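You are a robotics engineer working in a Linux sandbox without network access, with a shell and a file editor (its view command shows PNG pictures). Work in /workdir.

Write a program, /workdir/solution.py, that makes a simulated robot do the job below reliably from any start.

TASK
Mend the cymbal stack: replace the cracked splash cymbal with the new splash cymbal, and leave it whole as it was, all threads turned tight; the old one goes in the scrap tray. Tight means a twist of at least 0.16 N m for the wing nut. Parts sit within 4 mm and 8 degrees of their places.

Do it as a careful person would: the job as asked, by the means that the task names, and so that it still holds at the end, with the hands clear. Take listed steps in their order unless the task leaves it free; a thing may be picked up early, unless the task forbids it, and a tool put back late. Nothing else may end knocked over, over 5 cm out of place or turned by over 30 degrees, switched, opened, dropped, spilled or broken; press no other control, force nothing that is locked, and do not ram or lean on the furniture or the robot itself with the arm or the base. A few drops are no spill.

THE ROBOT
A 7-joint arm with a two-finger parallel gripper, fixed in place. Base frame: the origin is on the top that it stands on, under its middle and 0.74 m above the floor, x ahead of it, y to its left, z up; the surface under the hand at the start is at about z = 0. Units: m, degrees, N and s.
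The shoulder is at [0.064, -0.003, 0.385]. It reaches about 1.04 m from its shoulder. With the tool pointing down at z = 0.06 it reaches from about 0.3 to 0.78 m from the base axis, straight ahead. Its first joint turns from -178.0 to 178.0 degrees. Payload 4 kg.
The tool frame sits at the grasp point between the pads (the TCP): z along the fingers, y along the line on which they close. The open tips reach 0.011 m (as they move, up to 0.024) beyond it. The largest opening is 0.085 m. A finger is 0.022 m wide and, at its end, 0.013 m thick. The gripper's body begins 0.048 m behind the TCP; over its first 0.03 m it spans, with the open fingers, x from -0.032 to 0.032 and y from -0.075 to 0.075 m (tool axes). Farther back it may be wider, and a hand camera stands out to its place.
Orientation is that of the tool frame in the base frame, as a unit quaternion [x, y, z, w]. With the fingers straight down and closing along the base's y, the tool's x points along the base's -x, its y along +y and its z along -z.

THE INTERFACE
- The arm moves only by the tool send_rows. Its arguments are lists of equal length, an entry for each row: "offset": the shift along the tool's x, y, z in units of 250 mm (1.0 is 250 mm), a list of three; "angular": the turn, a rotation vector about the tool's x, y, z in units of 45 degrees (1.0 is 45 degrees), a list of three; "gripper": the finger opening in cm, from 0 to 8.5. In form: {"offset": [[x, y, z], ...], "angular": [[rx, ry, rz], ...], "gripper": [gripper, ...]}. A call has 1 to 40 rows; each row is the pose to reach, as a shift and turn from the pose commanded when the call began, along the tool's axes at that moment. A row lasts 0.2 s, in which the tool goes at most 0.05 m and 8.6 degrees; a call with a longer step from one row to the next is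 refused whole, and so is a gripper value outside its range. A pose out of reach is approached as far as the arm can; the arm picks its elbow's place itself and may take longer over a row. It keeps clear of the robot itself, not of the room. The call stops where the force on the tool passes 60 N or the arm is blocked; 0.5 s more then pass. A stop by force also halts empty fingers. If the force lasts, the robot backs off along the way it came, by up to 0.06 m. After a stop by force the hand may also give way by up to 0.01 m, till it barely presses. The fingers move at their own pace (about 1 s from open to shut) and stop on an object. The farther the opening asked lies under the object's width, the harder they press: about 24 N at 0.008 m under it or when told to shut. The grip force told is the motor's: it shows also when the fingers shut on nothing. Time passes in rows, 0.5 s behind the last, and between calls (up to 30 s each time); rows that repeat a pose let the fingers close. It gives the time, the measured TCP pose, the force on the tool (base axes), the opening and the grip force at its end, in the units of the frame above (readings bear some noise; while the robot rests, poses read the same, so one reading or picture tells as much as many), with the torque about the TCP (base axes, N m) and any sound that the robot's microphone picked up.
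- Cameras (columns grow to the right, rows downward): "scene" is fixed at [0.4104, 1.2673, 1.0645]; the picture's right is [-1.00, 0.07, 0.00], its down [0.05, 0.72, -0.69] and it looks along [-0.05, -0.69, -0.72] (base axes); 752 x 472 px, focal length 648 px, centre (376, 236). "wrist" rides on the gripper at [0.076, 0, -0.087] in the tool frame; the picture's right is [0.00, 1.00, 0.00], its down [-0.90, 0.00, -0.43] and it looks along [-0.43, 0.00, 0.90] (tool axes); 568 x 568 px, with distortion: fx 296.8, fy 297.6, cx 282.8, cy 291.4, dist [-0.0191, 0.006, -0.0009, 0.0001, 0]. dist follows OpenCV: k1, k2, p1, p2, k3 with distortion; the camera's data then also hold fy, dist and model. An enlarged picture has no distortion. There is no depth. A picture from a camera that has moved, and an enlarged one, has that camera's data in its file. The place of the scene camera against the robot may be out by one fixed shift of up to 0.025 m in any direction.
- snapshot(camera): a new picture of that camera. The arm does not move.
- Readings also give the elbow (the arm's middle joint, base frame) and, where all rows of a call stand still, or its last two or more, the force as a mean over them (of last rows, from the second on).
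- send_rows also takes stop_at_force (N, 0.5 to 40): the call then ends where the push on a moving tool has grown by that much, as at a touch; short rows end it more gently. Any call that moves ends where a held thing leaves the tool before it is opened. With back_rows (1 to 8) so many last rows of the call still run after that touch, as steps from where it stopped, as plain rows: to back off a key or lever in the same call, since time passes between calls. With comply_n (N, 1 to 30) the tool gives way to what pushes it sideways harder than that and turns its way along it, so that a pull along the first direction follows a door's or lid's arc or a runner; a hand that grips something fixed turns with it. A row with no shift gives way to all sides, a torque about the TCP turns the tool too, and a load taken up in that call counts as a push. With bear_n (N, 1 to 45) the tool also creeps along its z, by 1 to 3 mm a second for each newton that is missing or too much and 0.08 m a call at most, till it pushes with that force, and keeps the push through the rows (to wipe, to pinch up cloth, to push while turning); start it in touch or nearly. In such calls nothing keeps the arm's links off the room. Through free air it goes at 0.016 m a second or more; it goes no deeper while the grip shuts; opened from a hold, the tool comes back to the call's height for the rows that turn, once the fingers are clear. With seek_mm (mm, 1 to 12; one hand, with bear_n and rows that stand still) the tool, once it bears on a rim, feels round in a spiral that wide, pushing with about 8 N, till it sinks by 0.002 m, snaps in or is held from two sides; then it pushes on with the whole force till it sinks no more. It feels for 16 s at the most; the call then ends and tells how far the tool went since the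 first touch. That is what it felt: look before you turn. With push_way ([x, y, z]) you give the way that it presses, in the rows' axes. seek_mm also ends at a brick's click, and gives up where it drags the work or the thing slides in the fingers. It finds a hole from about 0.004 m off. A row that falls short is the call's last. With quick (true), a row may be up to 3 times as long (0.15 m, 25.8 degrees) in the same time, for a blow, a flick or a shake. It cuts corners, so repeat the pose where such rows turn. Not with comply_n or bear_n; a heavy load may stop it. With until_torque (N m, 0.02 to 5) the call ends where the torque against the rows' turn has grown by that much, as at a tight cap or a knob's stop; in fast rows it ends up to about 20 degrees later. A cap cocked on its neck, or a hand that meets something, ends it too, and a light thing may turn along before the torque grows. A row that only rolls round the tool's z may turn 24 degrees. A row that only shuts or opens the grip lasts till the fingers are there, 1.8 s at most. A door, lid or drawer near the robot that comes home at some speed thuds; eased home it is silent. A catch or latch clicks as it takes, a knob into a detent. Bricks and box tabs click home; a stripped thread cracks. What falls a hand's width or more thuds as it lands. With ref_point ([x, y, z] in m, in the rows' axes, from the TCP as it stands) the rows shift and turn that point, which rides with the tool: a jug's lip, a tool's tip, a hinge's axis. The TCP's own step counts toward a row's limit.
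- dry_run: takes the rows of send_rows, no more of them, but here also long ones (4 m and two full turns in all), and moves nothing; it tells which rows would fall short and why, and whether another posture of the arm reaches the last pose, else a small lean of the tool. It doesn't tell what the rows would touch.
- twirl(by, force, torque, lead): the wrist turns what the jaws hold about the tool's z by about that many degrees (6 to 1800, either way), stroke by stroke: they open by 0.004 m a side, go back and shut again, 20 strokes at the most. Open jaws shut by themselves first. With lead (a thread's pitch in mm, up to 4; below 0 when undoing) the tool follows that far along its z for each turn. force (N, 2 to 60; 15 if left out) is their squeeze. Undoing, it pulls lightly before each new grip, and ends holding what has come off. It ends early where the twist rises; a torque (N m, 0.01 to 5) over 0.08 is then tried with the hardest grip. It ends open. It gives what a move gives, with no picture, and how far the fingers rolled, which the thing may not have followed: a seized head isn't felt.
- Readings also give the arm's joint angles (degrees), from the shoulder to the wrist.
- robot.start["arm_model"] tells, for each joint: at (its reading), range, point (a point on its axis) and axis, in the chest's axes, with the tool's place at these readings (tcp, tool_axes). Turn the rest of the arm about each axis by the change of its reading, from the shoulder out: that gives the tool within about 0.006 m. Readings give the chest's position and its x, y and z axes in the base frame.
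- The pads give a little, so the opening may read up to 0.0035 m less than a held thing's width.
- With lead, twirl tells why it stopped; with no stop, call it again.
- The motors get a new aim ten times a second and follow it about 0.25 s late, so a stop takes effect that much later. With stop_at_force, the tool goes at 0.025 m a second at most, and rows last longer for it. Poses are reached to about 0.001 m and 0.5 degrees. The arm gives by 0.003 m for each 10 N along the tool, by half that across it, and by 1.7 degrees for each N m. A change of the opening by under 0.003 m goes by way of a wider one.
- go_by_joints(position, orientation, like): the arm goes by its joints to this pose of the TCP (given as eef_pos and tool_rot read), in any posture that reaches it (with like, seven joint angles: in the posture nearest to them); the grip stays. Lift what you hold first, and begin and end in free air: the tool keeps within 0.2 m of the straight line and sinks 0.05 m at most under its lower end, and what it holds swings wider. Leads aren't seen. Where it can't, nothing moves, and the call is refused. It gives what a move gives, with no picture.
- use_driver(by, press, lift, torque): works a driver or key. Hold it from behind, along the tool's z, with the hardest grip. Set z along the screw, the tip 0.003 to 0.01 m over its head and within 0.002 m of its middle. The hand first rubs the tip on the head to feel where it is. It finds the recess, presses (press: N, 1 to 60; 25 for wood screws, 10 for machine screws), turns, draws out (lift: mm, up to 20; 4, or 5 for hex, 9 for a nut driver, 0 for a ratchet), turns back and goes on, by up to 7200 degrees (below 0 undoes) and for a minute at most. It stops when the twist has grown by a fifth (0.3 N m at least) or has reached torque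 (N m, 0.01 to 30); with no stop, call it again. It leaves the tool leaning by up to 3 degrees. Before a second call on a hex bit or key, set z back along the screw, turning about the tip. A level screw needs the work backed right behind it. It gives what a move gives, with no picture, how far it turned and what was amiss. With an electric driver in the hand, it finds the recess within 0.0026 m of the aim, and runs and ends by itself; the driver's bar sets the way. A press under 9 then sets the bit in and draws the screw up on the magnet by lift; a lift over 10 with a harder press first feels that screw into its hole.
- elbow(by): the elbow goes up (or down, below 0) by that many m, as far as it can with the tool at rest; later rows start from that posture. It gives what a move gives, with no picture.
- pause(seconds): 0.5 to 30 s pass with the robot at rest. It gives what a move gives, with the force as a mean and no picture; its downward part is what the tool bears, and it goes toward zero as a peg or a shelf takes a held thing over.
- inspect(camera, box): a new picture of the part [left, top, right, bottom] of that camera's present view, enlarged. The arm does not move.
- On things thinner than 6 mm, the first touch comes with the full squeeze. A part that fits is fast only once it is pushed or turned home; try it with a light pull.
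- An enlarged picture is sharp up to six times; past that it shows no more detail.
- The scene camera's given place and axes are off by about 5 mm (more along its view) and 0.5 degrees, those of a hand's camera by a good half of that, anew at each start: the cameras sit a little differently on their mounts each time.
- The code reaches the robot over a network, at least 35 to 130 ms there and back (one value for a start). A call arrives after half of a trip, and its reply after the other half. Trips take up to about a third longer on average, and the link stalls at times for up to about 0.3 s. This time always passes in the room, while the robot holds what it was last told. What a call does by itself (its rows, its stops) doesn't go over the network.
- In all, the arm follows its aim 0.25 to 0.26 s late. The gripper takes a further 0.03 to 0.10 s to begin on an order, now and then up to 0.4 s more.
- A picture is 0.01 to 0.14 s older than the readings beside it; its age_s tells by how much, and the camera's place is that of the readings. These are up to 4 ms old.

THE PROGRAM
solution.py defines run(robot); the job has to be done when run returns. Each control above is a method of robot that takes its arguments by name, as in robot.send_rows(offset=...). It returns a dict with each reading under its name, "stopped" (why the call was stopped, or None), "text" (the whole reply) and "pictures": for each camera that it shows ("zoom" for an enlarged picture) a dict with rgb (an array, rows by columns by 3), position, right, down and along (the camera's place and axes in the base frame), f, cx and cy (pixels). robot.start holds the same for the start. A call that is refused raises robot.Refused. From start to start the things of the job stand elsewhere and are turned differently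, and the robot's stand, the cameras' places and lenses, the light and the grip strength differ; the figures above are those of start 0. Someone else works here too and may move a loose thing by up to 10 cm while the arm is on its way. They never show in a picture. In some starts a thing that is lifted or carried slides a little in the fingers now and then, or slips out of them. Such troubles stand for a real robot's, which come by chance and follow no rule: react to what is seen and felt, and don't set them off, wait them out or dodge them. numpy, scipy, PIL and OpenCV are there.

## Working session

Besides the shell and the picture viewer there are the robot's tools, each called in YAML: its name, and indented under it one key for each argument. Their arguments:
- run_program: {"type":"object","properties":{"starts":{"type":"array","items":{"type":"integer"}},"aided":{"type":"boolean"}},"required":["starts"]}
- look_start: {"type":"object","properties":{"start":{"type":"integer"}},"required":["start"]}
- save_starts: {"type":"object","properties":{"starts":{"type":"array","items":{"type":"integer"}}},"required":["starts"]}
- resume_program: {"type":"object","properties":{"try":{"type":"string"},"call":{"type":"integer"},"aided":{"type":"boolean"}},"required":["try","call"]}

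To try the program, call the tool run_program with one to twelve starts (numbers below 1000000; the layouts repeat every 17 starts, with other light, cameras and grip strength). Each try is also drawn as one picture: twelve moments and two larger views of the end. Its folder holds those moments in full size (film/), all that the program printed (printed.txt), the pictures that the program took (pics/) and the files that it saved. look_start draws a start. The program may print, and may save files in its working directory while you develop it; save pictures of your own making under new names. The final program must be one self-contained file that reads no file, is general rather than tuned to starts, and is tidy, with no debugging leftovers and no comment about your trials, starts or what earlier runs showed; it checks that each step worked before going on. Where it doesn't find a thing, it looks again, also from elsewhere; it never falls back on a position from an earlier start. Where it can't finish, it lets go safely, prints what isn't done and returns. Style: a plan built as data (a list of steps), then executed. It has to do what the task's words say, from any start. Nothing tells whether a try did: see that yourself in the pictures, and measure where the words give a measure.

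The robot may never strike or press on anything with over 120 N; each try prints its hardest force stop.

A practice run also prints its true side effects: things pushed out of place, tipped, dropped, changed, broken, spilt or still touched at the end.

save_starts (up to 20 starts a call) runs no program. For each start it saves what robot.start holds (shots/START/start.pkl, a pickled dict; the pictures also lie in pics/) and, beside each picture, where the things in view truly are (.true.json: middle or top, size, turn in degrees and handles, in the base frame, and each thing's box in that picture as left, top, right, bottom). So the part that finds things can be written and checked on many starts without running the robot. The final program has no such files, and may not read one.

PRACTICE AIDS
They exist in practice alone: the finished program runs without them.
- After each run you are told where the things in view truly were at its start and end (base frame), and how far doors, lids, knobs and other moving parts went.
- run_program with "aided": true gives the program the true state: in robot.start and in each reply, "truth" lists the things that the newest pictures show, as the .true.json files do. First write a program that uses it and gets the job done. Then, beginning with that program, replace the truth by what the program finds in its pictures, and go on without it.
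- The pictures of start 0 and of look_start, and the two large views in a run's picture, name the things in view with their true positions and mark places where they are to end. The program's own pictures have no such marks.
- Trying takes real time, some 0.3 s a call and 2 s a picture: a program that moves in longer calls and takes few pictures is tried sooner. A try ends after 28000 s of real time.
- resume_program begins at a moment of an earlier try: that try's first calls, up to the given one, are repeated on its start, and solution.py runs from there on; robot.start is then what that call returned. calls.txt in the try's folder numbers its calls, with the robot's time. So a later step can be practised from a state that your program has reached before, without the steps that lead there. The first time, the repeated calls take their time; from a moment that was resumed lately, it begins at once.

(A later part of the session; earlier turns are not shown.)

```bash
cd /workdir && cat src/e_parts.py && sed -n 1,260p src/f_job.py
```

```text
class Eye:
    """The robot's cameras."""

    def __init__(self, robot, arm):
        self.robot, self.arm = robot, arm
        picture = robot.start["pictures"]["wrist"]
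        place, axes = camera_pose(picture)
        self.mount = arm.tool.T @ (place - arm.tcp), arm.tool.T @ axes
        self.whole = self.view(picture)

    def view(self, picture):
        view = View(picture, self.mount, self.arm.tcp, self.arm.tool)
        view.hide_hand(self.arm.gap)
        return view

    def room(self):
        picture = self.robot.snapshot(camera="scene")["pictures"]["scene"]
        return View(picture, camera_pose(picture))

    def look(self, point=None, radius=None):
        """A picture from the hand: the whole view, or an enlarged one of what lies round a point."""
        if point is None:
            return self.view(self.robot.snapshot(camera="wrist")["pictures"]["wrist"])
        self.whole.tcp, self.whole.tool = self.arm.tcp, self.arm.tool
        self.whole.remount(self.mount)
        size, middle = min(self.whole.clear.shape), self.whole.project(point)
        reach = np.abs(self.whole.project(circle(point, radius, self.whole.axes)) - middle).max()
        side = int(np.clip(2 * reach, size / 6, size))
        left, top = np.clip(middle - side / 2, 0, size - side).astype(int).tolist()
        reply = self.robot.inspect(camera="wrist", box=[left, top, left + side, top + side])
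        return self.view(reply["pictures"]["zoom"])


# ----------------------------------------------------------------------------------------------
# The parts

@dataclass(frozen=True)
class Grasp:
    """A way to grip: the opening before it, the one asked in it, and the least and greatest gap that it leaves.

    From above, the TCP is so far over the part's place, and the fingers close along its heading plus one of the swings.
    """
    opened: float
    shut: float
    gaps: tuple
    over: float = 0.0
    swings: tuple = ()


BY_HUB = Grasp(0.036, 0.0, (0.017, 0.027), 0.027, (90, 270))
BY_WING_TIPS = Grasp(0.068, 0.0, (0.012, 0.053), 0.022, (0, 180))
BY_ENDS = Grasp(0.05, 0.0, (0.012, 0.032), 0.027, (90, 270))
BY_SIDES = Grasp(0.052, 0.03, (0.032, 0.042), 0.025, tuple(range(0, 360, 30)))
BY_WIDTH = dataclasses.replace(BY_SIDES, swings=(0, 180))
BY_RIM = Grasp(0.022, 0.0, (0.0012, 0.007))


@dataclass(frozen=True)
class Part:
    """A part with a bore; its place is the middle of the bore's lower end."""
    name: str
    look: Round
    grasp: Grasp
    radius: float
    top: float
    seat: float

    def outlines(self, view, place, axes):
        """The edges that it shows in a view, in its own axes."""
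        return [circle(z * UP, radius) for radius, z in self.look.rims]

    def fit(self, view, place, axes, frame, spread, trials=((0, 0, 0),)):
        """Its place as a picture shows it, and the share of its edges that is seen there.

        spread tells how far it may be shifted along each axis of the frame and turned about it;
        the fit is begun from each of the trial shifts.
        """
        edges = self.outlines(view, place, axes)

        def pose(values):
            return place + frame @ values[:3], turn(frame @ values[3:]) @ axes

        def placed(values):
            middle, turned = pose(values)
            return [(view, middle + edge @ turned.T, 0.0) for edge in edges]

        fits = [fit_outlines(placed, np.r_[shift, 0.0, 0, 0], np.array(spread), (0.004, 0.002, 0.001, 0.0006), 0.0002) for shift in trials]
        values, _, shares = max(fits, key=lambda fit: np.mean(fit[2]) - 10 * np.linalg.norm(fit[0][:3]))
        return pose(values)[0], np.mean(shares)


@dataclass(frozen=True)
class Knob(Part):
    """A part that is gripped from above: how it may look after a fall, and the grasps for it upright and tumbled."""
    rests: tuple
    upright: tuple
    tumbled: tuple

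    def station(self, sighting, grasp, swing, lean):
        """The way down to it with the hand leaning about the closing line; about that line a tumbled part is then righted."""
        heading = sighting.heading + swing
        axes = turn(lean * ahead(heading)) @ facing(heading)
        corner = sighting.place + (grasp.over - TIP_REACH) * UP - (0.1 / lean if lean else 0.0) * facing(heading)[:, 0]
        grip = corner - axes @ [-np.sign(lean) * FINGER_HALF, 0, TIP_REACH]
        righting = np.clip(lean - sighting.tilt * ahead(swing)[0], -25, 50) - lean
        upright = (turn(righting * ahead(heading)) @ axes).T
        bore = axes.T @ (sighting.place - grip) - 0.0002 * abs(righting) * upright[:, 2]
        hold = Hold(self, grasp, bore, upright, makeshift=lean != 0 or grasp is not self.grasp)
        cost = abs(lean) / 2.5 + (sighting.tilt - abs(righting)) / 1.5 + 8 * (grasp is not self.grasp)
        return Station([(grip - back * axes[:, 2], axes) for back in (0.05 if lean else 0.075, 0.0)], hold, cost)

    def stations(self, sighting, leans):
        grasps = self.tumbled if sighting.tilt else self.upright
        return [self.station(sighting, grasp, swing, lean) for grasp in grasps for swing in grasp.swings for lean in leans]

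    def spheres(self, hold):
        return np.array([[*(hold.bore + hold.axes[:, 2] * 0.012), self.radius]])


@dataclass(frozen=True)
class Dish(Part):
    """A cymbal: the height of its rim over its place, the pitch of pads that lie flat on its brim,
    how far past its middle it rocks, and how far the rim stays ahead of the TCP in a pinch."""
    rim: float
    brim: float
    pivot: float
    lead: float

    def outlines(self, view, place, axes):
        band = np.vstack([circle((self.rim + z) * UP, self.radius) for z in (-SHEET / 2, SHEET / 2)])
        return [(view.hull(place + band @ axes.T, 240) - place) @ axes]

    def rocked(self, place, heading, tilt):
        """The near point of the rim when that is lifted till the cymbal tilts so much."""
        arm = complex(self.radius + self.pivot, self.rim) * np.exp(1j * math.radians(tilt))
        return place + ahead(heading) * (self.pivot - arm.real) + UP * arm.imag

    def spheres(self, hold):
        rim = circle(hold.bore + self.rim * hold.axes[:, 2], self.radius - 0.003, hold.axes, 20)
        brim = circle(hold.bore + self.rim * 0.6 * hold.axes[:, 2], self.radius * 0.6, hold.axes, 10)
        return np.vstack([np.c_[rim, [0.005] * 20], np.c_[brim, [0.008] * 10], [*hold.bore, 0.02]])


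NUT = Knob("wing nut", NUT_LOOK, BY_HUB, WING_RADIUS, NUT_HEIGHT, NUT_SEAT, NUT_RESTS, (BY_HUB, BY_WING_TIPS), (BY_ENDS, BY_WING_TIPS))
FELT = Knob("middle felt", FELT_LOOK, BY_SIDES, FELT_RADIUS, FELT_HEIGHT, FELT_SEAT, FELT_RESTS, (BY_SIDES,), (BY_WIDTH,))
TOP_FELT = dataclasses.replace(FELT, name="top felt", seat=CHIME_SEAT + SHEET)
CHIME = Dish("chime", CHIME_LOOK, BY_RIM, CHIME_RADIUS, CHIME_HEIGHT, CHIME_SEAT, rim=0.0193, brim=16.0, pivot=CHIME_FOOT, lead=0.005)
OLD = Dish("cracked splash", OLD_LOOK, BY_RIM, SPLASH_RADIUS, SHEET, SPLASH_SEAT, rim=-0.01475, brim=-9.6, pivot=0.018, lead=-0.005)
NEW = dataclasses.replace(OLD, name="new splash", look=NEW_LOOK)
LYING = dataclasses.replace(OLD, name="splash that lies on its rim", rim=0.0, pivot=SPLASH_RADIUS)


@dataclass
class Hold:
    """A part in the fingers: its bore and its axes in tool axes, and which way up the hand is.

    A makeshift hold will do to set the part down, but not to put it on the rod.
    """
    part: Part
    grasp: Grasp
    bore: np.ndarray
    axes: np.ndarray
    side: int = 1
    makeshift: bool = False


@dataclass(frozen=True)
class Pinch:
    """The hand at the rim of a cymbal that stands at a place."""
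    dish: Dish
    place: np.ndarray
    heading: float
    pitch: float
    side: int
    lead: float

    @property
    def axes(self):
        return facing(self.heading, self.pitch, self.side)

    @property
    def tilt(self):
        """The cymbal's tilt when its brim lies flat between the pads."""
        return self.pitch - self.dish.brim

    def row(self, tilt, opening, slack=0.0, back=0.0, up=0.0):
        """The row that has the lower pad at the rim, or by slack under it, as far as the table allows."""
        _, across, forward = (self.axes * [1, self.side, 1]).T
        place = (self.dish.rocked(self.place, self.heading, tilt) - self.lead * forward
                 + (max(opening - SHEET, 0) / 2 - slack) * across - back * ahead(self.heading))
        lowest = TIP_REACH * -forward[2] + (opening / 2 + 0.011) * across[2] + 0.0008
        return at(place, max(place[2], lowest) + up), self.axes, opening

    def poses(self):
        rows = [self.row(0, 0.022, back=0.045, up=0.04), self.row(0, 0.022, back=0.04), self.row(0, 0.022),
                self.row(self.tilt, 0.0, up=0.08)]
        return [row[:2] for row in rows]

    def ramp(self):
        """Rows that open the hand and steepen it to a ramp, off which the rim then slides."""
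        steps = zip(np.linspace(self.pitch, 45, 7), (0.008, 0.012, 0.016, 0.02, 0.025, 0.03, 0.03))
        rows = [dataclasses.replace(self, pitch=pitch).row(self.tilt, opening) for pitch, opening in steps]
        steps = zip(np.linspace(self.lead, 0.032, 12), np.linspace(self.tilt, 12, 12))
        rows += [dataclasses.replace(self, pitch=45, lead=lead).row(tilt, 0.03) for lead, tilt in steps]
        return rows + [(rows[-1][0] + k * (0.025 * UP - 0.012 * ahead(self.heading)), *rows[-1][1:]) for k in (0, 1, 2, 3)]

    def hold(self):
        """How the cymbal ends up in the fingers; tilted steeply, it slides till its bore meets the pin."""
        tcp = self.row(self.tilt, 0.0)[0]
        axes = turn(np.cross(UP, ahead(self.heading)) * self.tilt)
        pivot = self.dish.pivot * ahead(self.heading)
        bore = self.axes.T @ (self.place + pivot - axes @ pivot - tcp) + [0, 0, 0.004 if self.tilt > 27 else 0.0]
        return Hold(self.dish, BY_RIM, bore, self.axes.T @ axes, self.side)


def spiral(step, rings, heading=0.0, stretch=1.0):
    """Level offsets on a honeycomb, from the middle outward; stretched, it goes farther along the heading than across."""
    way, side = ahead(heading), ahead(heading + 90)
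    spots = [(i + j / 2, j * math.sqrt(0.75)) for i, j in itertools.product(range(-2 * rings, 2 * rings + 1), repeat=2)]
    spots = sorted((round(math.hypot(u, v * stretch), 2), math.atan2(v, u), u, v) for u, v in spots)
    return [step * (u * way + v * side) for reach, _, u, v in spots if reach <= rings]


# ----------------------------------------------------------------------------------------------
# The job

class Job:
    """The steps of the job, with what is known of where each part is."""

    def __init__(self, robot):
        self.robot = robot
        self.room = Room()
        self.planner = Planner(Chain(robot.start), self.room)
        self.arm = Arm(robot, self.planner)
        self.eye = Eye(robot, self.arm)
        self.where = {NUT: "rod", TOP_FELT: "cup", CHIME: "rod", FELT: "rod", OLD: "rod", NEW: "holder"}
        self.places, self.lanes, self.sides = {}, {}, {}
        self.rod = self.hold = None
        self.overviews = []
        self.doubted = np.zeros(3)
        self.stroke_end = self.turned = 0.0

    # Looking

    def look_down(self, place, height, radius=None, headings=range(0, 360, 30)):
        """A picture from so high above a place, with the fingers out of the way; from aslant where the arm cannot get over it."""
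        def station(heading, slant):
            axes = facing(heading)
            tcp = height * UP + 0.12 * height * axes[:, 0] - axes @ self.eye.mount[0]
            return Station([(place + turn(slant) @ tcp, turn(slant) @ axes)], cost=np.linalg.norm(slant))

        slants = [0 * UP] + [20 * ahead(heading_of(place) + angle) for angle in range(0, 360, 90)]
        self.arm.go([station(heading, slant) for heading in headings for slant in slants])
        return self.eye.look() if radius is None else self.eye.look(place, radius)

    def note(self, part, place):
        self.places[part] = place
        self.room.note(part.name, place, [(part.radius, 0.0, place[2] + part.top)])
        if self.where[part] == "holder":
            self.room.note("holder", place, HOLDER_TIERS)

    def forget(self, part):
        self.places.pop(part, None)
        self.room.things.pop(part.name, None)

    def note_stack(self):
        self.room.note("stack", self.rod, STAND_TIERS + [(part.radius, part.seat - SPLASH_HEIGHT, part.seat + part.top)
                                                         for part, where in self.where.items() if where == "rod"])

    def note_tray(self, sighting):
        if sighting.score < 0.45:
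            raise Trouble("the scrap tray is not to be seen")
        self.room.tray = sighting.place[:2], sighting.heading

    def lookouts(self):
        """Places over which the stack may be in view, the most likely first."""
        start, scene = at(self.arm.tcp, 0.0), self.eye.room()
        guesses = sorted((STACK_LOOK.spot(view, start, 0.45) for view in (self.eye.whole, scene)), key=lambda guess: -guess.score)
        tray = spot_tray([scene], start)
        middle = (start + tray.place) / 2 if tray.score > 0.3 else start
        places = [guess.place for guess in guesses if guess.score > 0.3] + [middle]
        places += [turn(UP * angle) @ middle for angle in (15, -15, 30, -30)]
        return [place * np.clip(np.linalg.norm(place), 0.42, 0.6) / np.linalg.norm(place) for place in places]

    def find_stack(self):
        """Finds the stack, and takes pictures of what is round it from straight above."""
        lookouts = self.lookouts()
        self.arm.move(at(self.arm.tcp, max(self.arm.tcp[2], 0.43)), opening=0.085)
        for place in lookouts:
            first = self.look_down(place, 0.53, headings=[heading_of(place), heading_of(place) + 180])
            stack = STACK_LOOK.spot(first, place, 0.35)
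            if stack.score > 0.6:
                break
        else:
            raise Trouble("the cymbal stack is not to be seen")
        self.rod = stack.place
        self.note_stack()
        heading = heading_of(first.tool[:, 1])
        swings = (180,) if apart(place, self.rod) < 0.06 else (0, 180)
        self.overviews = [first] + [self.look_down(self.rod, 0.53, headings=[heading + swing]) for swing in swings]

    def survey(self):
        """Takes in what is round the stack; as long as something is missing, with one more picture from another side."""
        for side in (0, 90, 270, 180):
            try:
                return self.take_in(self.overviews)
            except Trouble:
                heading = heading_of(self.rod) + side
                self.overviews.append(self.look_down(self.rod + 0.12 * ahead(heading), 0.53, headings=[heading - 90, heading + 90]))
        self.take_in(self.overviews)

    def take_in(self, views):
        for view in views:
            view.hide_drum(self.rod, SPLASH_RADIUS + 0.006, 0.085, 0.115)
        cells, table, floor, chart = map_table(views, self.rod)
        if table.sum() * Room.CELL ** 2 < 0.08:
            raise Trouble("the table is not to be made out")
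        self.room.chart(cells, table, floor, chart)
        self.note_tray(spot_tray(views, self.rod))
        new = likeliest(NEW_LOOK.spot(view, self.rod, 0.45, HOLDER_SEAT, lambda cells: np.linalg.norm(cells - self.rod[:2], axis=2) > 0.1)
                        for view in views)
        if new.score < 0.6:
            raise Trouble("the new splash is not to be seen")
        self.note(NEW, new.place)

    def measure(self):
        """Finds the rod and the hand camera's true mount from close pictures of the stack."""
        chime, heading = at(self.rod, CHIME_SEAT + CHIME_HEIGHT), heading_of(self.arm.tool[:, 1])
        rounds = []
        for swing, sense in itertools.product((0, 30, -30), (1, -1)):
            shots = [(0, [0.04, 0, 0.13]), (90, [0.05, 0.045, 0.09]), (180, [0.05, -0.045, 0.09]), (180, [0.01, 0, 0.065])]
            rounds.append(Station([(chime - facing(heading + swing + sense * angle) @ seen, facing(heading + swing + sense * angle))
                                   for angle, seen in shots]))
        views = []
        for pose in self.arm.go(rounds).poses:
            self.arm.move(*pose, rest=1)
            views.append(self.eye.look(chime - 0.02 * UP, 0.075))
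        self.eye.mount, rod, agreement = calibrate(views, self.eye.mount, self.rod)
        if agreement < 0.62:
            raise Trouble("the pictures of the stack do not agree")
        self.rod = rod
        self.note_stack()

    def sight_stack(self, view):
        """Makes sure that the stand is where it was, by the topmost cymbal or felt on it."""
        top = next((part for part in (CHIME, FELT, OLD, NEW) if self.where[part] == "rod"), None)
        look = top.look if isinstance(top, Dish) else SEATED_FELT_LOOK
        here, sighting = (look.spot(view, self.rod, half, top.seat if top else SPLASH_SEAT - FELT_HEIGHT) for half in (0.005, 0.11))
        if sighting.score > max(0.55, here.score + 0.25):
            self.rod = at(look.refine(self.eye.look(sighting.place, 1.4 * look.rims[0][0]), sighting.place), 0.0)
            self.note_stack()
            raise Trouble("the stand is no longer where it was")

    def make_out(self, part, view, near, perched):
        """The part as a picture shows it; where it is not right at the place, the likeliest spot is looked at enlarged."""
        ignore = (part.name, self.where[part])

        def free(cells):
            if perched:
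                return np.abs(np.linalg.norm(cells - near[:2], axis=2) - 0.034) < 0.029
            return self.room.vacant(cells, ignore)

        def screened(view):
            if self.where[FELT] == "rod" and self.where[CHIME] != "rod":
                view.hide_drum(self.rod, FELT_RADIUS + 0.002, FELT_SEAT, CHIME_SEAT)
            return view if perched else self.room.screen(view, ignore)

        sighting = Sighting(near, 0.0) if perched else part.look.spot(view, near, 0.01, near[2], self.others(part))
        if sighting.score < 0.6:
            looks, view = part.rests if isinstance(part, Knob) else [part.look], screened(view)
            guess = likeliest(look.spot(view, near, 0.07 if perched else 0.125, near[2], free) for look in looks)
            view = screened(self.eye.look(guess.place, part.radius + 0.03))
            sighting = likeliest(look.spot(view, guess.place, 0.015, near[2], free) for look in looks)
        if perched and part is NUT:
            sighting.score -= 0.04
        elif not (perched or sighting.tilt):
            sighting.place = part.look.refine(view, sighting.place)
        return sighting

    def others(self, part):
        """Tells for cells whether they are clear of the middles of the other loose parts."""
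        places = [self.rod] + [place for other, place in self.places.items() if other is not part and self.where[other] == "table"]
        return lambda cells: np.min([np.linalg.norm(cells - place[:2], axis=2) for place in places], axis=0) > 0.025

    def perches(self):
        """The tops of the cymbals, on which a small part may come to lie."""
        stack = [at(self.rod, NUT_SEAT if self.where[CHIME] == "rod" else SPLASH_SEAT - 0.008)]
        return [at(self.places[CHIME], FELT_HEIGHT)] + stack if self.where[CHIME] == "table" else stack

    def locate(self, part):
        """Looks for a loose part where it was left, from the other side, on the cymbals, and then from high up all over the table."""
        last = at(self.places[part], HOLDER_SEAT if self.where[part] == "holder" else 0.0)
        cells = grid(last, 0.34, 0.17).reshape(-1, 2)
        cells = sorted(cells[self.room.lookup(self.room.table_top, cells) > 0.5], key=lambda cell: apart(cell, last))
        perches = [(place, 0.26, True) for place in self.perches() if self.where[part] == "astray"]
        nearby = [(last, 0.34, False)] * 2
        lookouts = (perches + nearby if part is TOP_FELT else nearby + perches) + [(at(cell, last[2]), 0.5 - last[2], False) for cell in cells]
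        doubtful, sure = (0.39, 0.44) if part is NUT else (0.42, 0.5)
        sighting, before = Sighting(last, 0.0), None
        for near, height, perched in lookouts:
            about = round(heading_of(self.arm.tool[:, 1])) + 180
            headings, before = range(about - 90, about + (91 if near is before else 270), 30), near
            try:
                view = self.look_down(near, height, (0.07 if perched else 0.125) + part.radius, headings)
            except Trouble:
                continue
            sighting = likeliest([sighting, self.make_out(part, view, near, perched)])
            if sighting.score > sure:
                break
        if sighting.score < doubtful:
            raise Trouble(f"the {part.name} is not to be seen")
        self.note(part, sighting.place)
        return sighting

    def confirm(self, part, place):
        """A last close look before the fingers go to a part; a place that has been checked anew is trusted."""
        view = self.eye.look(place + part.top * UP / 2, part.radius + 0.025)
        seen, share = part.fit(view, place, np.eye(3), np.eye(3), (0.002, 0.002, 0.0005, 0.7, 0.7, 0.1))
        if share > 0.44 and apart(seen, place) < 0.004:
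            return at(seen, place[2])
        if apart(place, self.doubted) < 0.003:
            return place
        self.doubted = place
        if self.where[part] == "rod":
            self.sight_stack(self.look_down(place, 0.3))
        raise Trouble(f"the {part.name} may no longer be where it was")

    def fit_hold(self, part, view, spread, inset=0 * UP):
        """Corrects where the held bore is between the pads by a part that lies so far from it; False where that is not seen."""
        tool = self.arm.tool
        trials = [(x, 0, z) for x in (0, -0.005, 0.005, -0.01, 0.01) for z in (0, spread[2])]
        seen, share = part.fit(view, self.bore() + tool @ inset, tool @ self.hold.axes, tool, spread, trials)
        if share > 0.77:
            self.hold.bore += (tool.T @ (seen - self.bore()) - inset) * [1, 0, 1]
        return share > 0.77

    def sight_hold(self):
        """Looks how the part sits in the fingers; for the chime with its felt, True only where that lies flat in the cup."""
        part = self.hold.part
        view = self.eye.look(self.bore(), part.radius * 1.25 + 0.012)
        if isinstance(part, Knob):
            return self.fit_hold(part, view, (0.003, 0.0005, 0.003, 0.5, 4.0, 0.3))
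        if part is not CHIME:
            return self.fit_hold(part, view, (0.005, 0.001, 0.0003, 1.2, 0.3, 1.2))
        spread = (0.005, 0.001, 0.005, 1.2, 0.3, 1.2)
        self.fit_hold(CHIME, view, spread)
        return self.where[TOP_FELT] != "cup" or self.fit_hold(FELT, view.reds(), spread, SHEET * self.hold.axes[:, 2] + [0, 0, 0.0006])

    # Holding

    def took(self, hold):
        self.hold, self.where[hold.part] = hold, "hand"
        self.planner.load = hold.part.spheres(hold)
        self.forget(hold.part)
        self.note_stack()

    def left(self, where):
        self.where[self.hold.part] = where
        self.hold, self.planner.load = None, np.zeros((0, 4))
        self.note_stack()

    def holds(self, grasp):
        return self.arm.squeeze > 5 and grasp.gaps[0] < self.arm.gap < grasp.gaps[1]

    def shut_on(self, part, grasp):
        self.arm.grip(grasp.shut)
        if not self.holds(grasp):
            self.arm.grip(max(grasp.opened, 0.062))
            self.arm.shift(-0.05 * self.arm.axes[:, 2])
            raise Trouble(f"the fingers missed the {part.name}")

    def check_hold(self):
        if not self.holds(self.hold.grasp):
            raise Slipped(f"the {self.hold.part.name} is not in the fingers")

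    def bore(self):
        return self.arm.tcp + self.arm.tool @ self.hold.bore

    def sink(self, height, step, force=3.0):
        """Lowers the held part till its bore is at that height; False where it touched on the way."""
        return self.arm.shift((height - self.bore()[2]) * UP, step=step, stop_at_force=force)

    def lift(self, height):
```

```bash
cd /workdir && sed -n 261,560p src/f_job.py
```

```text
        self.arm.shift(max(height - self.bore()[2], 0.0) * UP, step=0.01)
        self.check_hold()

    # Taking

    def take_knob(self, part):
        """Grips a part from above; where the place is tight, or the part has tumbled, with the hand leaning."""
        seated, left = self.where[part] == "rod", self.places.get(part)
        sighting = Sighting(at(self.rod, part.seat), 1.0) if seated else self.locate(part)
        as_left = self.where[part] == "table" and apart(left, sighting.place) < 0.012 and not sighting.tilt
        raised = sighting.place[2] > 0
        under = "stack" if sighting.place[2] > CHIME_HEIGHT else CHIME.name if raised else "tray"
        stations = part.stations(sighting, (0,) if raised else (0, 12, -12, 25, -25, 35, 45))
        for station in stations:
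            grip, axes = station.poses[1]
            tips = grip + TIP_REACH * axes[:, 2] + np.outer((1, -1), axes[:, 1]) * (station.way.grasp.opened / 2 + 0.005)
            station.cost += 30 * max(1 - np.abs(self.room.off_tray(tips) + 0.002).min() / 0.02, 0)
            station.cost += 25 * (as_left and station.way.makeshift)
            if raised and not seated:
                station.way.makeshift = True
                station.cost += 100 * (abs((self.rod - grip) @ axes[:, 0]) < FINGER_HALF + 0.006)
        station = self.arm.go(stations, ignore=(part.name, under))
        (ready, axes), (grip, _), hold = *station.poses, station.way
        self.arm.move(ready, opening=hold.grasp.opened)
        if seated or not (raised or sighting.tilt):
            grip = grip + self.confirm(part, sighting.place) - sighting.place
        self.arm.move(grip - 0.03 * axes[:, 2], stop_at_force=4)
        if not self.arm.move(grip, step=0.004, stop_at_force=4):
            if self.arm.tcp[2] - grip[2] > 0.007:
                self.arm.move(ready)
                raise Trouble(f"the fingers touched something on the way to the {part.name}")
            grip = at(grip, self.arm.tcp[2] + 0.004)
        self.arm.settle(grip)
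        self.shut_on(part, hold.grasp)
        hold.bore += axes.T @ (grip - self.arm.tcp) * [1, 0, 1]
        self.took(hold)
        self.arm.move(ready, step=0.01)
        self.check_hold()

    def pinches(self, dish, where, place, sides=(1, -1), step=6):
        """Stations at the rim of a cymbal; a steeper hand spares the wrist, but tilts the cymbal more."""
        pitches = {"rod": (16.0,) if dish is CHIME else (-3.0, 3.0), "holder": (3.0, 9.0, 15.0, 21.0), "table": (40.0,)}[where]
        pinches = [Pinch(dish, place, heading_of(place) + swing, pitch, side, 0.009 if where == "table" else dish.lead)
                   for swing in range(-150, 151, step) for pitch in pitches for side in sides]
        return [Station(pinch.poses(), pinch, (pinch.pitch - pitches[0]) / (4 if where == "rod" else 8)
                        + 3 * (pinch.side != self.sides.get(dish, pinch.side))) for pinch in pinches]

    def take_dish(self, dish):
        where = self.where[dish]
        if where != "rod":
            self.locate(dish)
        place = at(self.rod, dish.seat) if where == "rod" else self.places[dish]
        self.arm.move(self.arm.place, opening=0.022)
        pinch = self.arm.go(self.pinches(dish, where, place), ignore=("stack",) if where == "rod" else (dish.name, where)).way
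        self.confirm(dish, place)
        ready = pinch.row(0, 0.022, slack=0.003, back=0.033)
        self.arm.move(*pinch.row(0, 0.022, slack=0.003, back=0.04, up=0.012))
        arrived = self.arm.move(*ready, step=0.004, stop_at_force=4)
        if arrived:
            self.arm.settle(ready[0])
            play = self.arm.place - ready[0]
            arrived = self.arm.move(pinch.row(0, 0.022, slack=0.003)[0] + play, step=0.004, stop_at_force=3)
        if not arrived:
            self.arm.move(*pinch.row(0, 0.022, back=0.045, up=0.004))
            self.arm.shift(0.04 * UP)
            raise Trouble(f"the fingers touched something on the way to the {dish.name}")
        rows = [pinch.row(tilt, 0.022) for tilt in np.linspace(0, pinch.tilt, int(pinch.tilt / 2.5) + 2)]
        rows += [pinch.row(pinch.tilt, opening) for opening in (0.017, 0.012, 0.012, 0.007, 0.0, 0.0, 0.0)]
        self.arm.send([(place + play, axes, opening) for place, axes, opening in rows])
        if not self.holds(BY_RIM):
            self.leave_rim(pinch)
            raise Trouble(f"the fingers missed the {dish.name}")
        self.took(pinch.hold())
        if where == "table" and self.overhang(dish, place) > 0:
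            self.arm.shift(0.008 * UP + self.overhang(dish, place) * ahead(heading_of(place - self.rod)), step=0.01)
        self.lift(place[2] + 0.08)

    def overhang(self, part, place):
        """How far the splash on the stand reaches over a part on the table, with some room to spare."""
        return SPLASH_RADIUS + part.radius + 0.012 - apart(place, self.rod)

    # Putting down

    def leave_rim(self, pinch):
        """Lets a pinched cymbal rock down on what it touches, and draws the fingers out."""
        play = self.arm.place - pinch.row(pinch.tilt, 0.0)[0]
        rows = [pinch.row(pinch.tilt, 0.013)] * 2
        rows += [pinch.row(tilt, 0.013) for tilt in np.linspace(pinch.tilt, 0, int(pinch.tilt / 2.5) + 2)]
        opening = 0.013 if pinch.place[2] < 0.01 else 0.022
        rows += [pinch.row(0, opening, slack=0.004, back=back) for back in (0, 0, 0.005, 0.01, 0.015, 0.02, 0.03, 0.04)]
        self.arm.send([(place + play, axes, opening) for place, axes, opening in rows])
        self.arm.move(pinch.row(0, opening, back=0.045, up=0.04)[0])

    def free_spots(self, part):
        """Places on the bare table round the stack, each with a cost that grows as it gets cramped, far or in the way."""
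        cells = grid(self.rod, 0.35, 0.025).reshape(-1, 2)
        gap = np.min([self.room.distance(np.insert(cells, 2, z, axis=1)) for z in (0.01, SPLASH_SEAT)], axis=0) - part.radius
        margin = self.room.lookup(self.room.table_margin, cells) - part.radius
        room = np.minimum(gap, margin + (BRIM_OVER_EDGE if part is CHIME else 0.0))
        cost = (np.maximum(0.07 - np.minimum(gap, margin), 0) / 0.03) ** 2 + (np.linalg.norm(cells - self.rod[:2], axis=1) / 0.25) ** 2
        for user, lane in self.lanes.items():
            if user is not part:
                aside = np.linalg.norm(cells[:, None] - lane[:, :2], axis=2) - part.radius
                cost += (np.maximum(0.04 - (outside(aside, lane[:, 2] - part.top) - lane[:, 3]).min(axis=1), 0) / 0.02) ** 2
        return [(at(cells[i], 0.0), cost[i]) for i in np.argsort(cost) if room[i] > 0.012]

    def chime_stations(self, sides):
        return [Station(station.poses[::-1], dataclasses.replace(station.way, lead=CHIME.lead), cost)
                for spot, cost in self.free_spots(CHIME)[:60] for station in self.pinches(CHIME, "table", spot, sides, 20)]

    def knob_stations(self):
        """Ways to set the held part down where the hand has room to take it up again by its usual grasp."""
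        hold, usual = self.hold, self.hold.part.grasp

        def poses(spot, tool):
            again = spot + usual.over * UP, facing(heading_of(tool[:, 1]) + hold.grasp.swings[0] - usual.swings[0])
            return [(spot + rise * UP - tool @ hold.bore, tool) for rise in (0.06, 0.0)] + [again] * hold.makeshift

        return [Station(poses(spot, turn(angle * UP) @ hold.axes.T), cost=cost + 10 * hold.makeshift * apart(spot, self.arm.tcp))
                for spot, cost in self.free_spots(hold.part)[:50] for angle in range(0, 360, 45)]

    def lane(self, station):
        return np.vstack([self.planner.sweep(station), [*station.way.place, station.way.dish.radius]])

    def reserve(self):
        """Chooses which way up the hand takes each cymbal, and notes the lanes in which nothing should be parked."""
        def ends(dish, sides):
            yield self.pinches(dish, "rod", at(self.rod, dish.seat), sides), ("stack",)
            if dish is OLD:
                yield self.tray_stations(sides), ("tray", "stack")
            elif dish is NEW:
                yield self.pinches(NEW, "holder", self.places[NEW], sides), (NEW.name, "holder", "stack")
            else:
                yield self.chime_stations(sides), ()

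        for dish in (OLD, NEW, CHIME):
            options = [sum((self.planner.rank(stations, self.arm.joints, ignore)[:1] for stations, ignore in ends(dish, [side])), [])
                       for side in (1, -1)]
            best = min(options, key=lambda option: (-len(option), sum(station.cost for station in option)))
            if best:
                self.sides[dish], self.lanes[dish] = best[0].way.side, np.vstack([self.lane(station) for station in best])

    def park(self):
        part, grasp = self.hold.part, self.hold.grasp
        if part in (OLD, NEW):
            stations = [station for spot, cost in self.free_spots(part)[:20] for station in self.lay_stations(spot, (self.hold.side,), 30, cost)]
            return self.lay(self.arm.go(stations), "table")
        stations = self.chime_stations((self.hold.side,)) if part is CHIME else self.knob_stations()
        station = self.arm.go(stations, ignore=(), level=self.level())
        self.sink(0.016, 0.02, 6)
        if not any(not self.sink(-0.014, 0.002) and self.bore()[2] < (0.018 if part is CHIME else 0.011) for _ in range(4)):
            self.room.note(f"something under the {part.name}", self.bore(), [(0.04, 0.0, TRAY_RIM)])
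            self.lift(0.07)
            raise Trouble(f"the {part.name} did not come down on the table")
        place = station.way.place if part is CHIME else at(self.bore(), 0.0)
        self.left("table")
        if part is CHIME:
            self.lanes[part] = self.lane(station)
            self.leave_rim(station.way)
        else:
            self.arm.grip(grasp.opened)
            self.arm.shift(0.065 * UP)
        self.note(part, place)

    def level(self):
        """The tool direction that has to stay upright while the part is carried."""
        return self.hold.axes[:, 2] if self.hold.part is CHIME else None

    def lay_stations(self, place, sides, step, cost=0.0, offset=0 * UP):
        """Ways to bring the far edge of a held splash down, so that it comes to lie at a place; an offset is come in from."""
        stations = []
        for heading, pitch, side in itertools.product(range(0, 360, step), (22.0, 17.0), sides):
            pinch = Pinch(LYING, place + offset + 0.003 * ahead(heading), heading, pitch, side, OLD.lead)
            touch, ramp = pinch.row(pinch.tilt, 0.0)[0], pinch.ramp()
            way = [touch + 0.07 * UP - 0.03 * ahead(heading) + 5 * offset, touch + 0.012 * UP + 2.5 * offset, touch + 0.007 * UP]
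            if offset @ ahead(heading) < 0.001:
                poses = [(spot, pinch.axes) for spot in way] + [ramp[i][:2] for i in (6, -4, -1)]
                stations.append(Station(poses, pinch, cost + (22 - pitch) / 3))
        return stations

    def tray_stations(self, sides):
        middle, turned = self.room.tray
        offsets = [u * ahead(turned) + v * ahead(turned + 90) for u, v in itertools.product((0, 0.012, -0.012), repeat=2)]
        return [station for offset in offsets for station in self.lay_stations(at(middle, TRAY_FLOOR), sides, 10, 125 * np.linalg.norm(offset), offset)]

    def lay(self, station, where):
        pinch = station.way
        self.arm.move(*station.poses[1], step=0.015, stop_at_force=3)
        self.arm.move(*station.poses[2], step=0.004, stop_at_force=2)
        self.arm.shift(-0.013 * UP, step=0.002, stop_at_force=2)
        self.check_hold()
        self.left(where)
        play = self.arm.place - pinch.row(pinch.tilt, 0.0)[0]
        self.arm.send([(place + play, axes, opening) for place, axes, opening in pinch.ramp()])

    def scrap(self):
        station = self.arm.go(self.tray_stations((self.hold.side,)), ignore=("tray",))
        tray = spot_tray([self.eye.look()], self.room.tray[0], 0.26)
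        if tray.score > 0.45 and apart(tray.place, self.room.tray[0]) > (0.012 if tray.score > 0.65 else 0.03):
            self.note_tray(tray)
            raise Trouble("the scrap tray is no longer where it was")
        self.lay(station, "tray")

    def slips_on(self):
        """Lowers the held part a little; True where the rod has gone into its bore, and into that of the felt in the chime."""
        part = self.hold.part
        if part is NUT:
            if not self.sink(ROD_TOP - 0.004, 0.001):
                self.arm.seek(4, 0.004)
            return self.holds(BY_HUB) and self.bore()[2] < ROD_TOP - 0.003
        if part is CHIME:
            return self.sink(ROD_TOP - 0.007, 0.001) and self.sight_hold()
        return self.sink(ROD_TOP - 0.009, 0.001)

    def thread(self):
        """Lowers the held part over the rod, feeling round for its bore; one that will not go is set down to be taken anew."""
        part = self.hold.part
        offsets = spiral(0.0022, 4, heading_of(self.arm.tool[:, 2]), 2.5) if part in (OLD, NEW) else spiral(0.0016, 1 if part is NUT else 2)
        self.sight_hold()
        self.arm.settle(at(self.rod, self.bore()[2]), self.hold.bore, tries=1)
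        if self.sink(ROD_TOP + 0.006, 0.005):
            for offset in offsets[:1] + offsets:
                self.arm.settle(at(self.rod + offset, ROD_TOP + 0.004), self.hold.bore, within=0.001)
                if self.slips_on():
                    return
                self.lift(ROD_TOP + 0.004)
                self.sight_hold()
        self.lift(0.19)
        if part not in (OLD, NEW):
            self.park()
            self.doubt_felt(part)
        raise Trouble(f"the {part.name} does not go over the rod")

    def centre(self):
        """Feels for the rod on all sides of the bore, and gives the place of the TCP that has it in the middle."""
        middle, across = self.arm.tcp, self.arm.tool[:, 0]
        for way in (np.cross(UP, across), across):
            self.arm.settle(middle)
            start, touches = self.arm.place, []
            for sense in (1, -1):
                self.arm.move(start + 0.004 * sense * way, step=0.0006, stop_at_force=2)
                touches.append(self.arm.tcp)
            middle = middle + way * ((np.mean(touches, axis=0) - middle) @ way)
        return middle

    def seat(self):
        """Lowers the threaded part to its seat; where it catches on the rod's sleeve, it feels round for the way on."""
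        part, middle = self.hold.part, None
        for offset in spiral(0.0008, 1):
            if self.sink(part.seat + 0.005, 0.003) and self.sink(part.seat - 0.005, 0.001):
                break
            if self.bore()[2] < part.seat + 0.0035:
                return
            self.arm.shift(0.003 * UP)
            middle = self.centre() if middle is None else middle
            self.arm.settle(middle + offset, within=0.0004)
        self.lift(0.19)
        raise Trouble(f"the {part.name} does not seat")

    def stack(self):
        hold, part = self.hold, self.hold.part
        if isinstance(part, Dish):
            stations = self.pinches(part, "rod", at(self.rod, part.seat), (hold.side,))
            for station in stations:
                station.poses = [(at(self.rod, 0.19) - station.way.axes @ hold.bore, station.way.axes)] + station.poses[2::-1]
        else:
            stations = [Station([(at(self.rod, z + part.grasp.over), facing(heading)) for z in (0.19, part.seat)]) for heading in range(0, 360, 30)]
        station = self.arm.go(stations, ignore=("stack",), level=self.level())
        self.sight_stack(self.eye.look())
        self.thread()
        if part is TOP_FELT:
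            self.sink(NUT_SEAT, 0.002)
        else:
            self.seat()
        if part is FELT:
            self.rod = at((self.rod + self.bore()) / 2, 0.0)
        self.left("cup" if part is TOP_FELT else "rod")
        if isinstance(part, Dish):
            self.leave_rim(station.way)
        else:
            self.arm.grip(hold.grasp.opened)
            self.arm.move(at(self.rod, 0.22))

    # The nut: the hand works it in strokes of half a turn; angles count anticlockwise from the stroke's end

    def nut_stations(self, headings, angles):
        """Stations over the rod, with the hand at one of the headings and at one of the angles of its stroke."""
        return [Station([(at(self.rod, z + BY_HUB.over), facing(heading - angle + turned)) for z, turned in
                         ((0.19, angle), (NUT_SEAT, angle), (NUT_SEAT, 90), (NUT_SEAT, 0), (NUT_SEAT, 90), (NUT_SEAT, 180))],
                        (heading - angle, angle), rank / 10)
                for heading in headings for rank, angle in enumerate(angles)]

    def grip_nut(self, angles):
        """Grips the nut on the rod between its wings."""
        top = at(self.rod, NUT_SEAT + NUT_HEIGHT)
        self.sight_stack(self.look_down(top, 0.2))
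        wings = NUT_LOOK.spot(self.eye.look(top, 0.04), self.rod, 0.003, NUT_SEAT).heading
        self.arm.move(self.arm.place, opening=BY_HUB.opened)
        station = self.arm.go(self.nut_stations((wings + 90, wings - 90), angles), ignore=("stack",))
        self.stroke_end, self.turned = station.way
```

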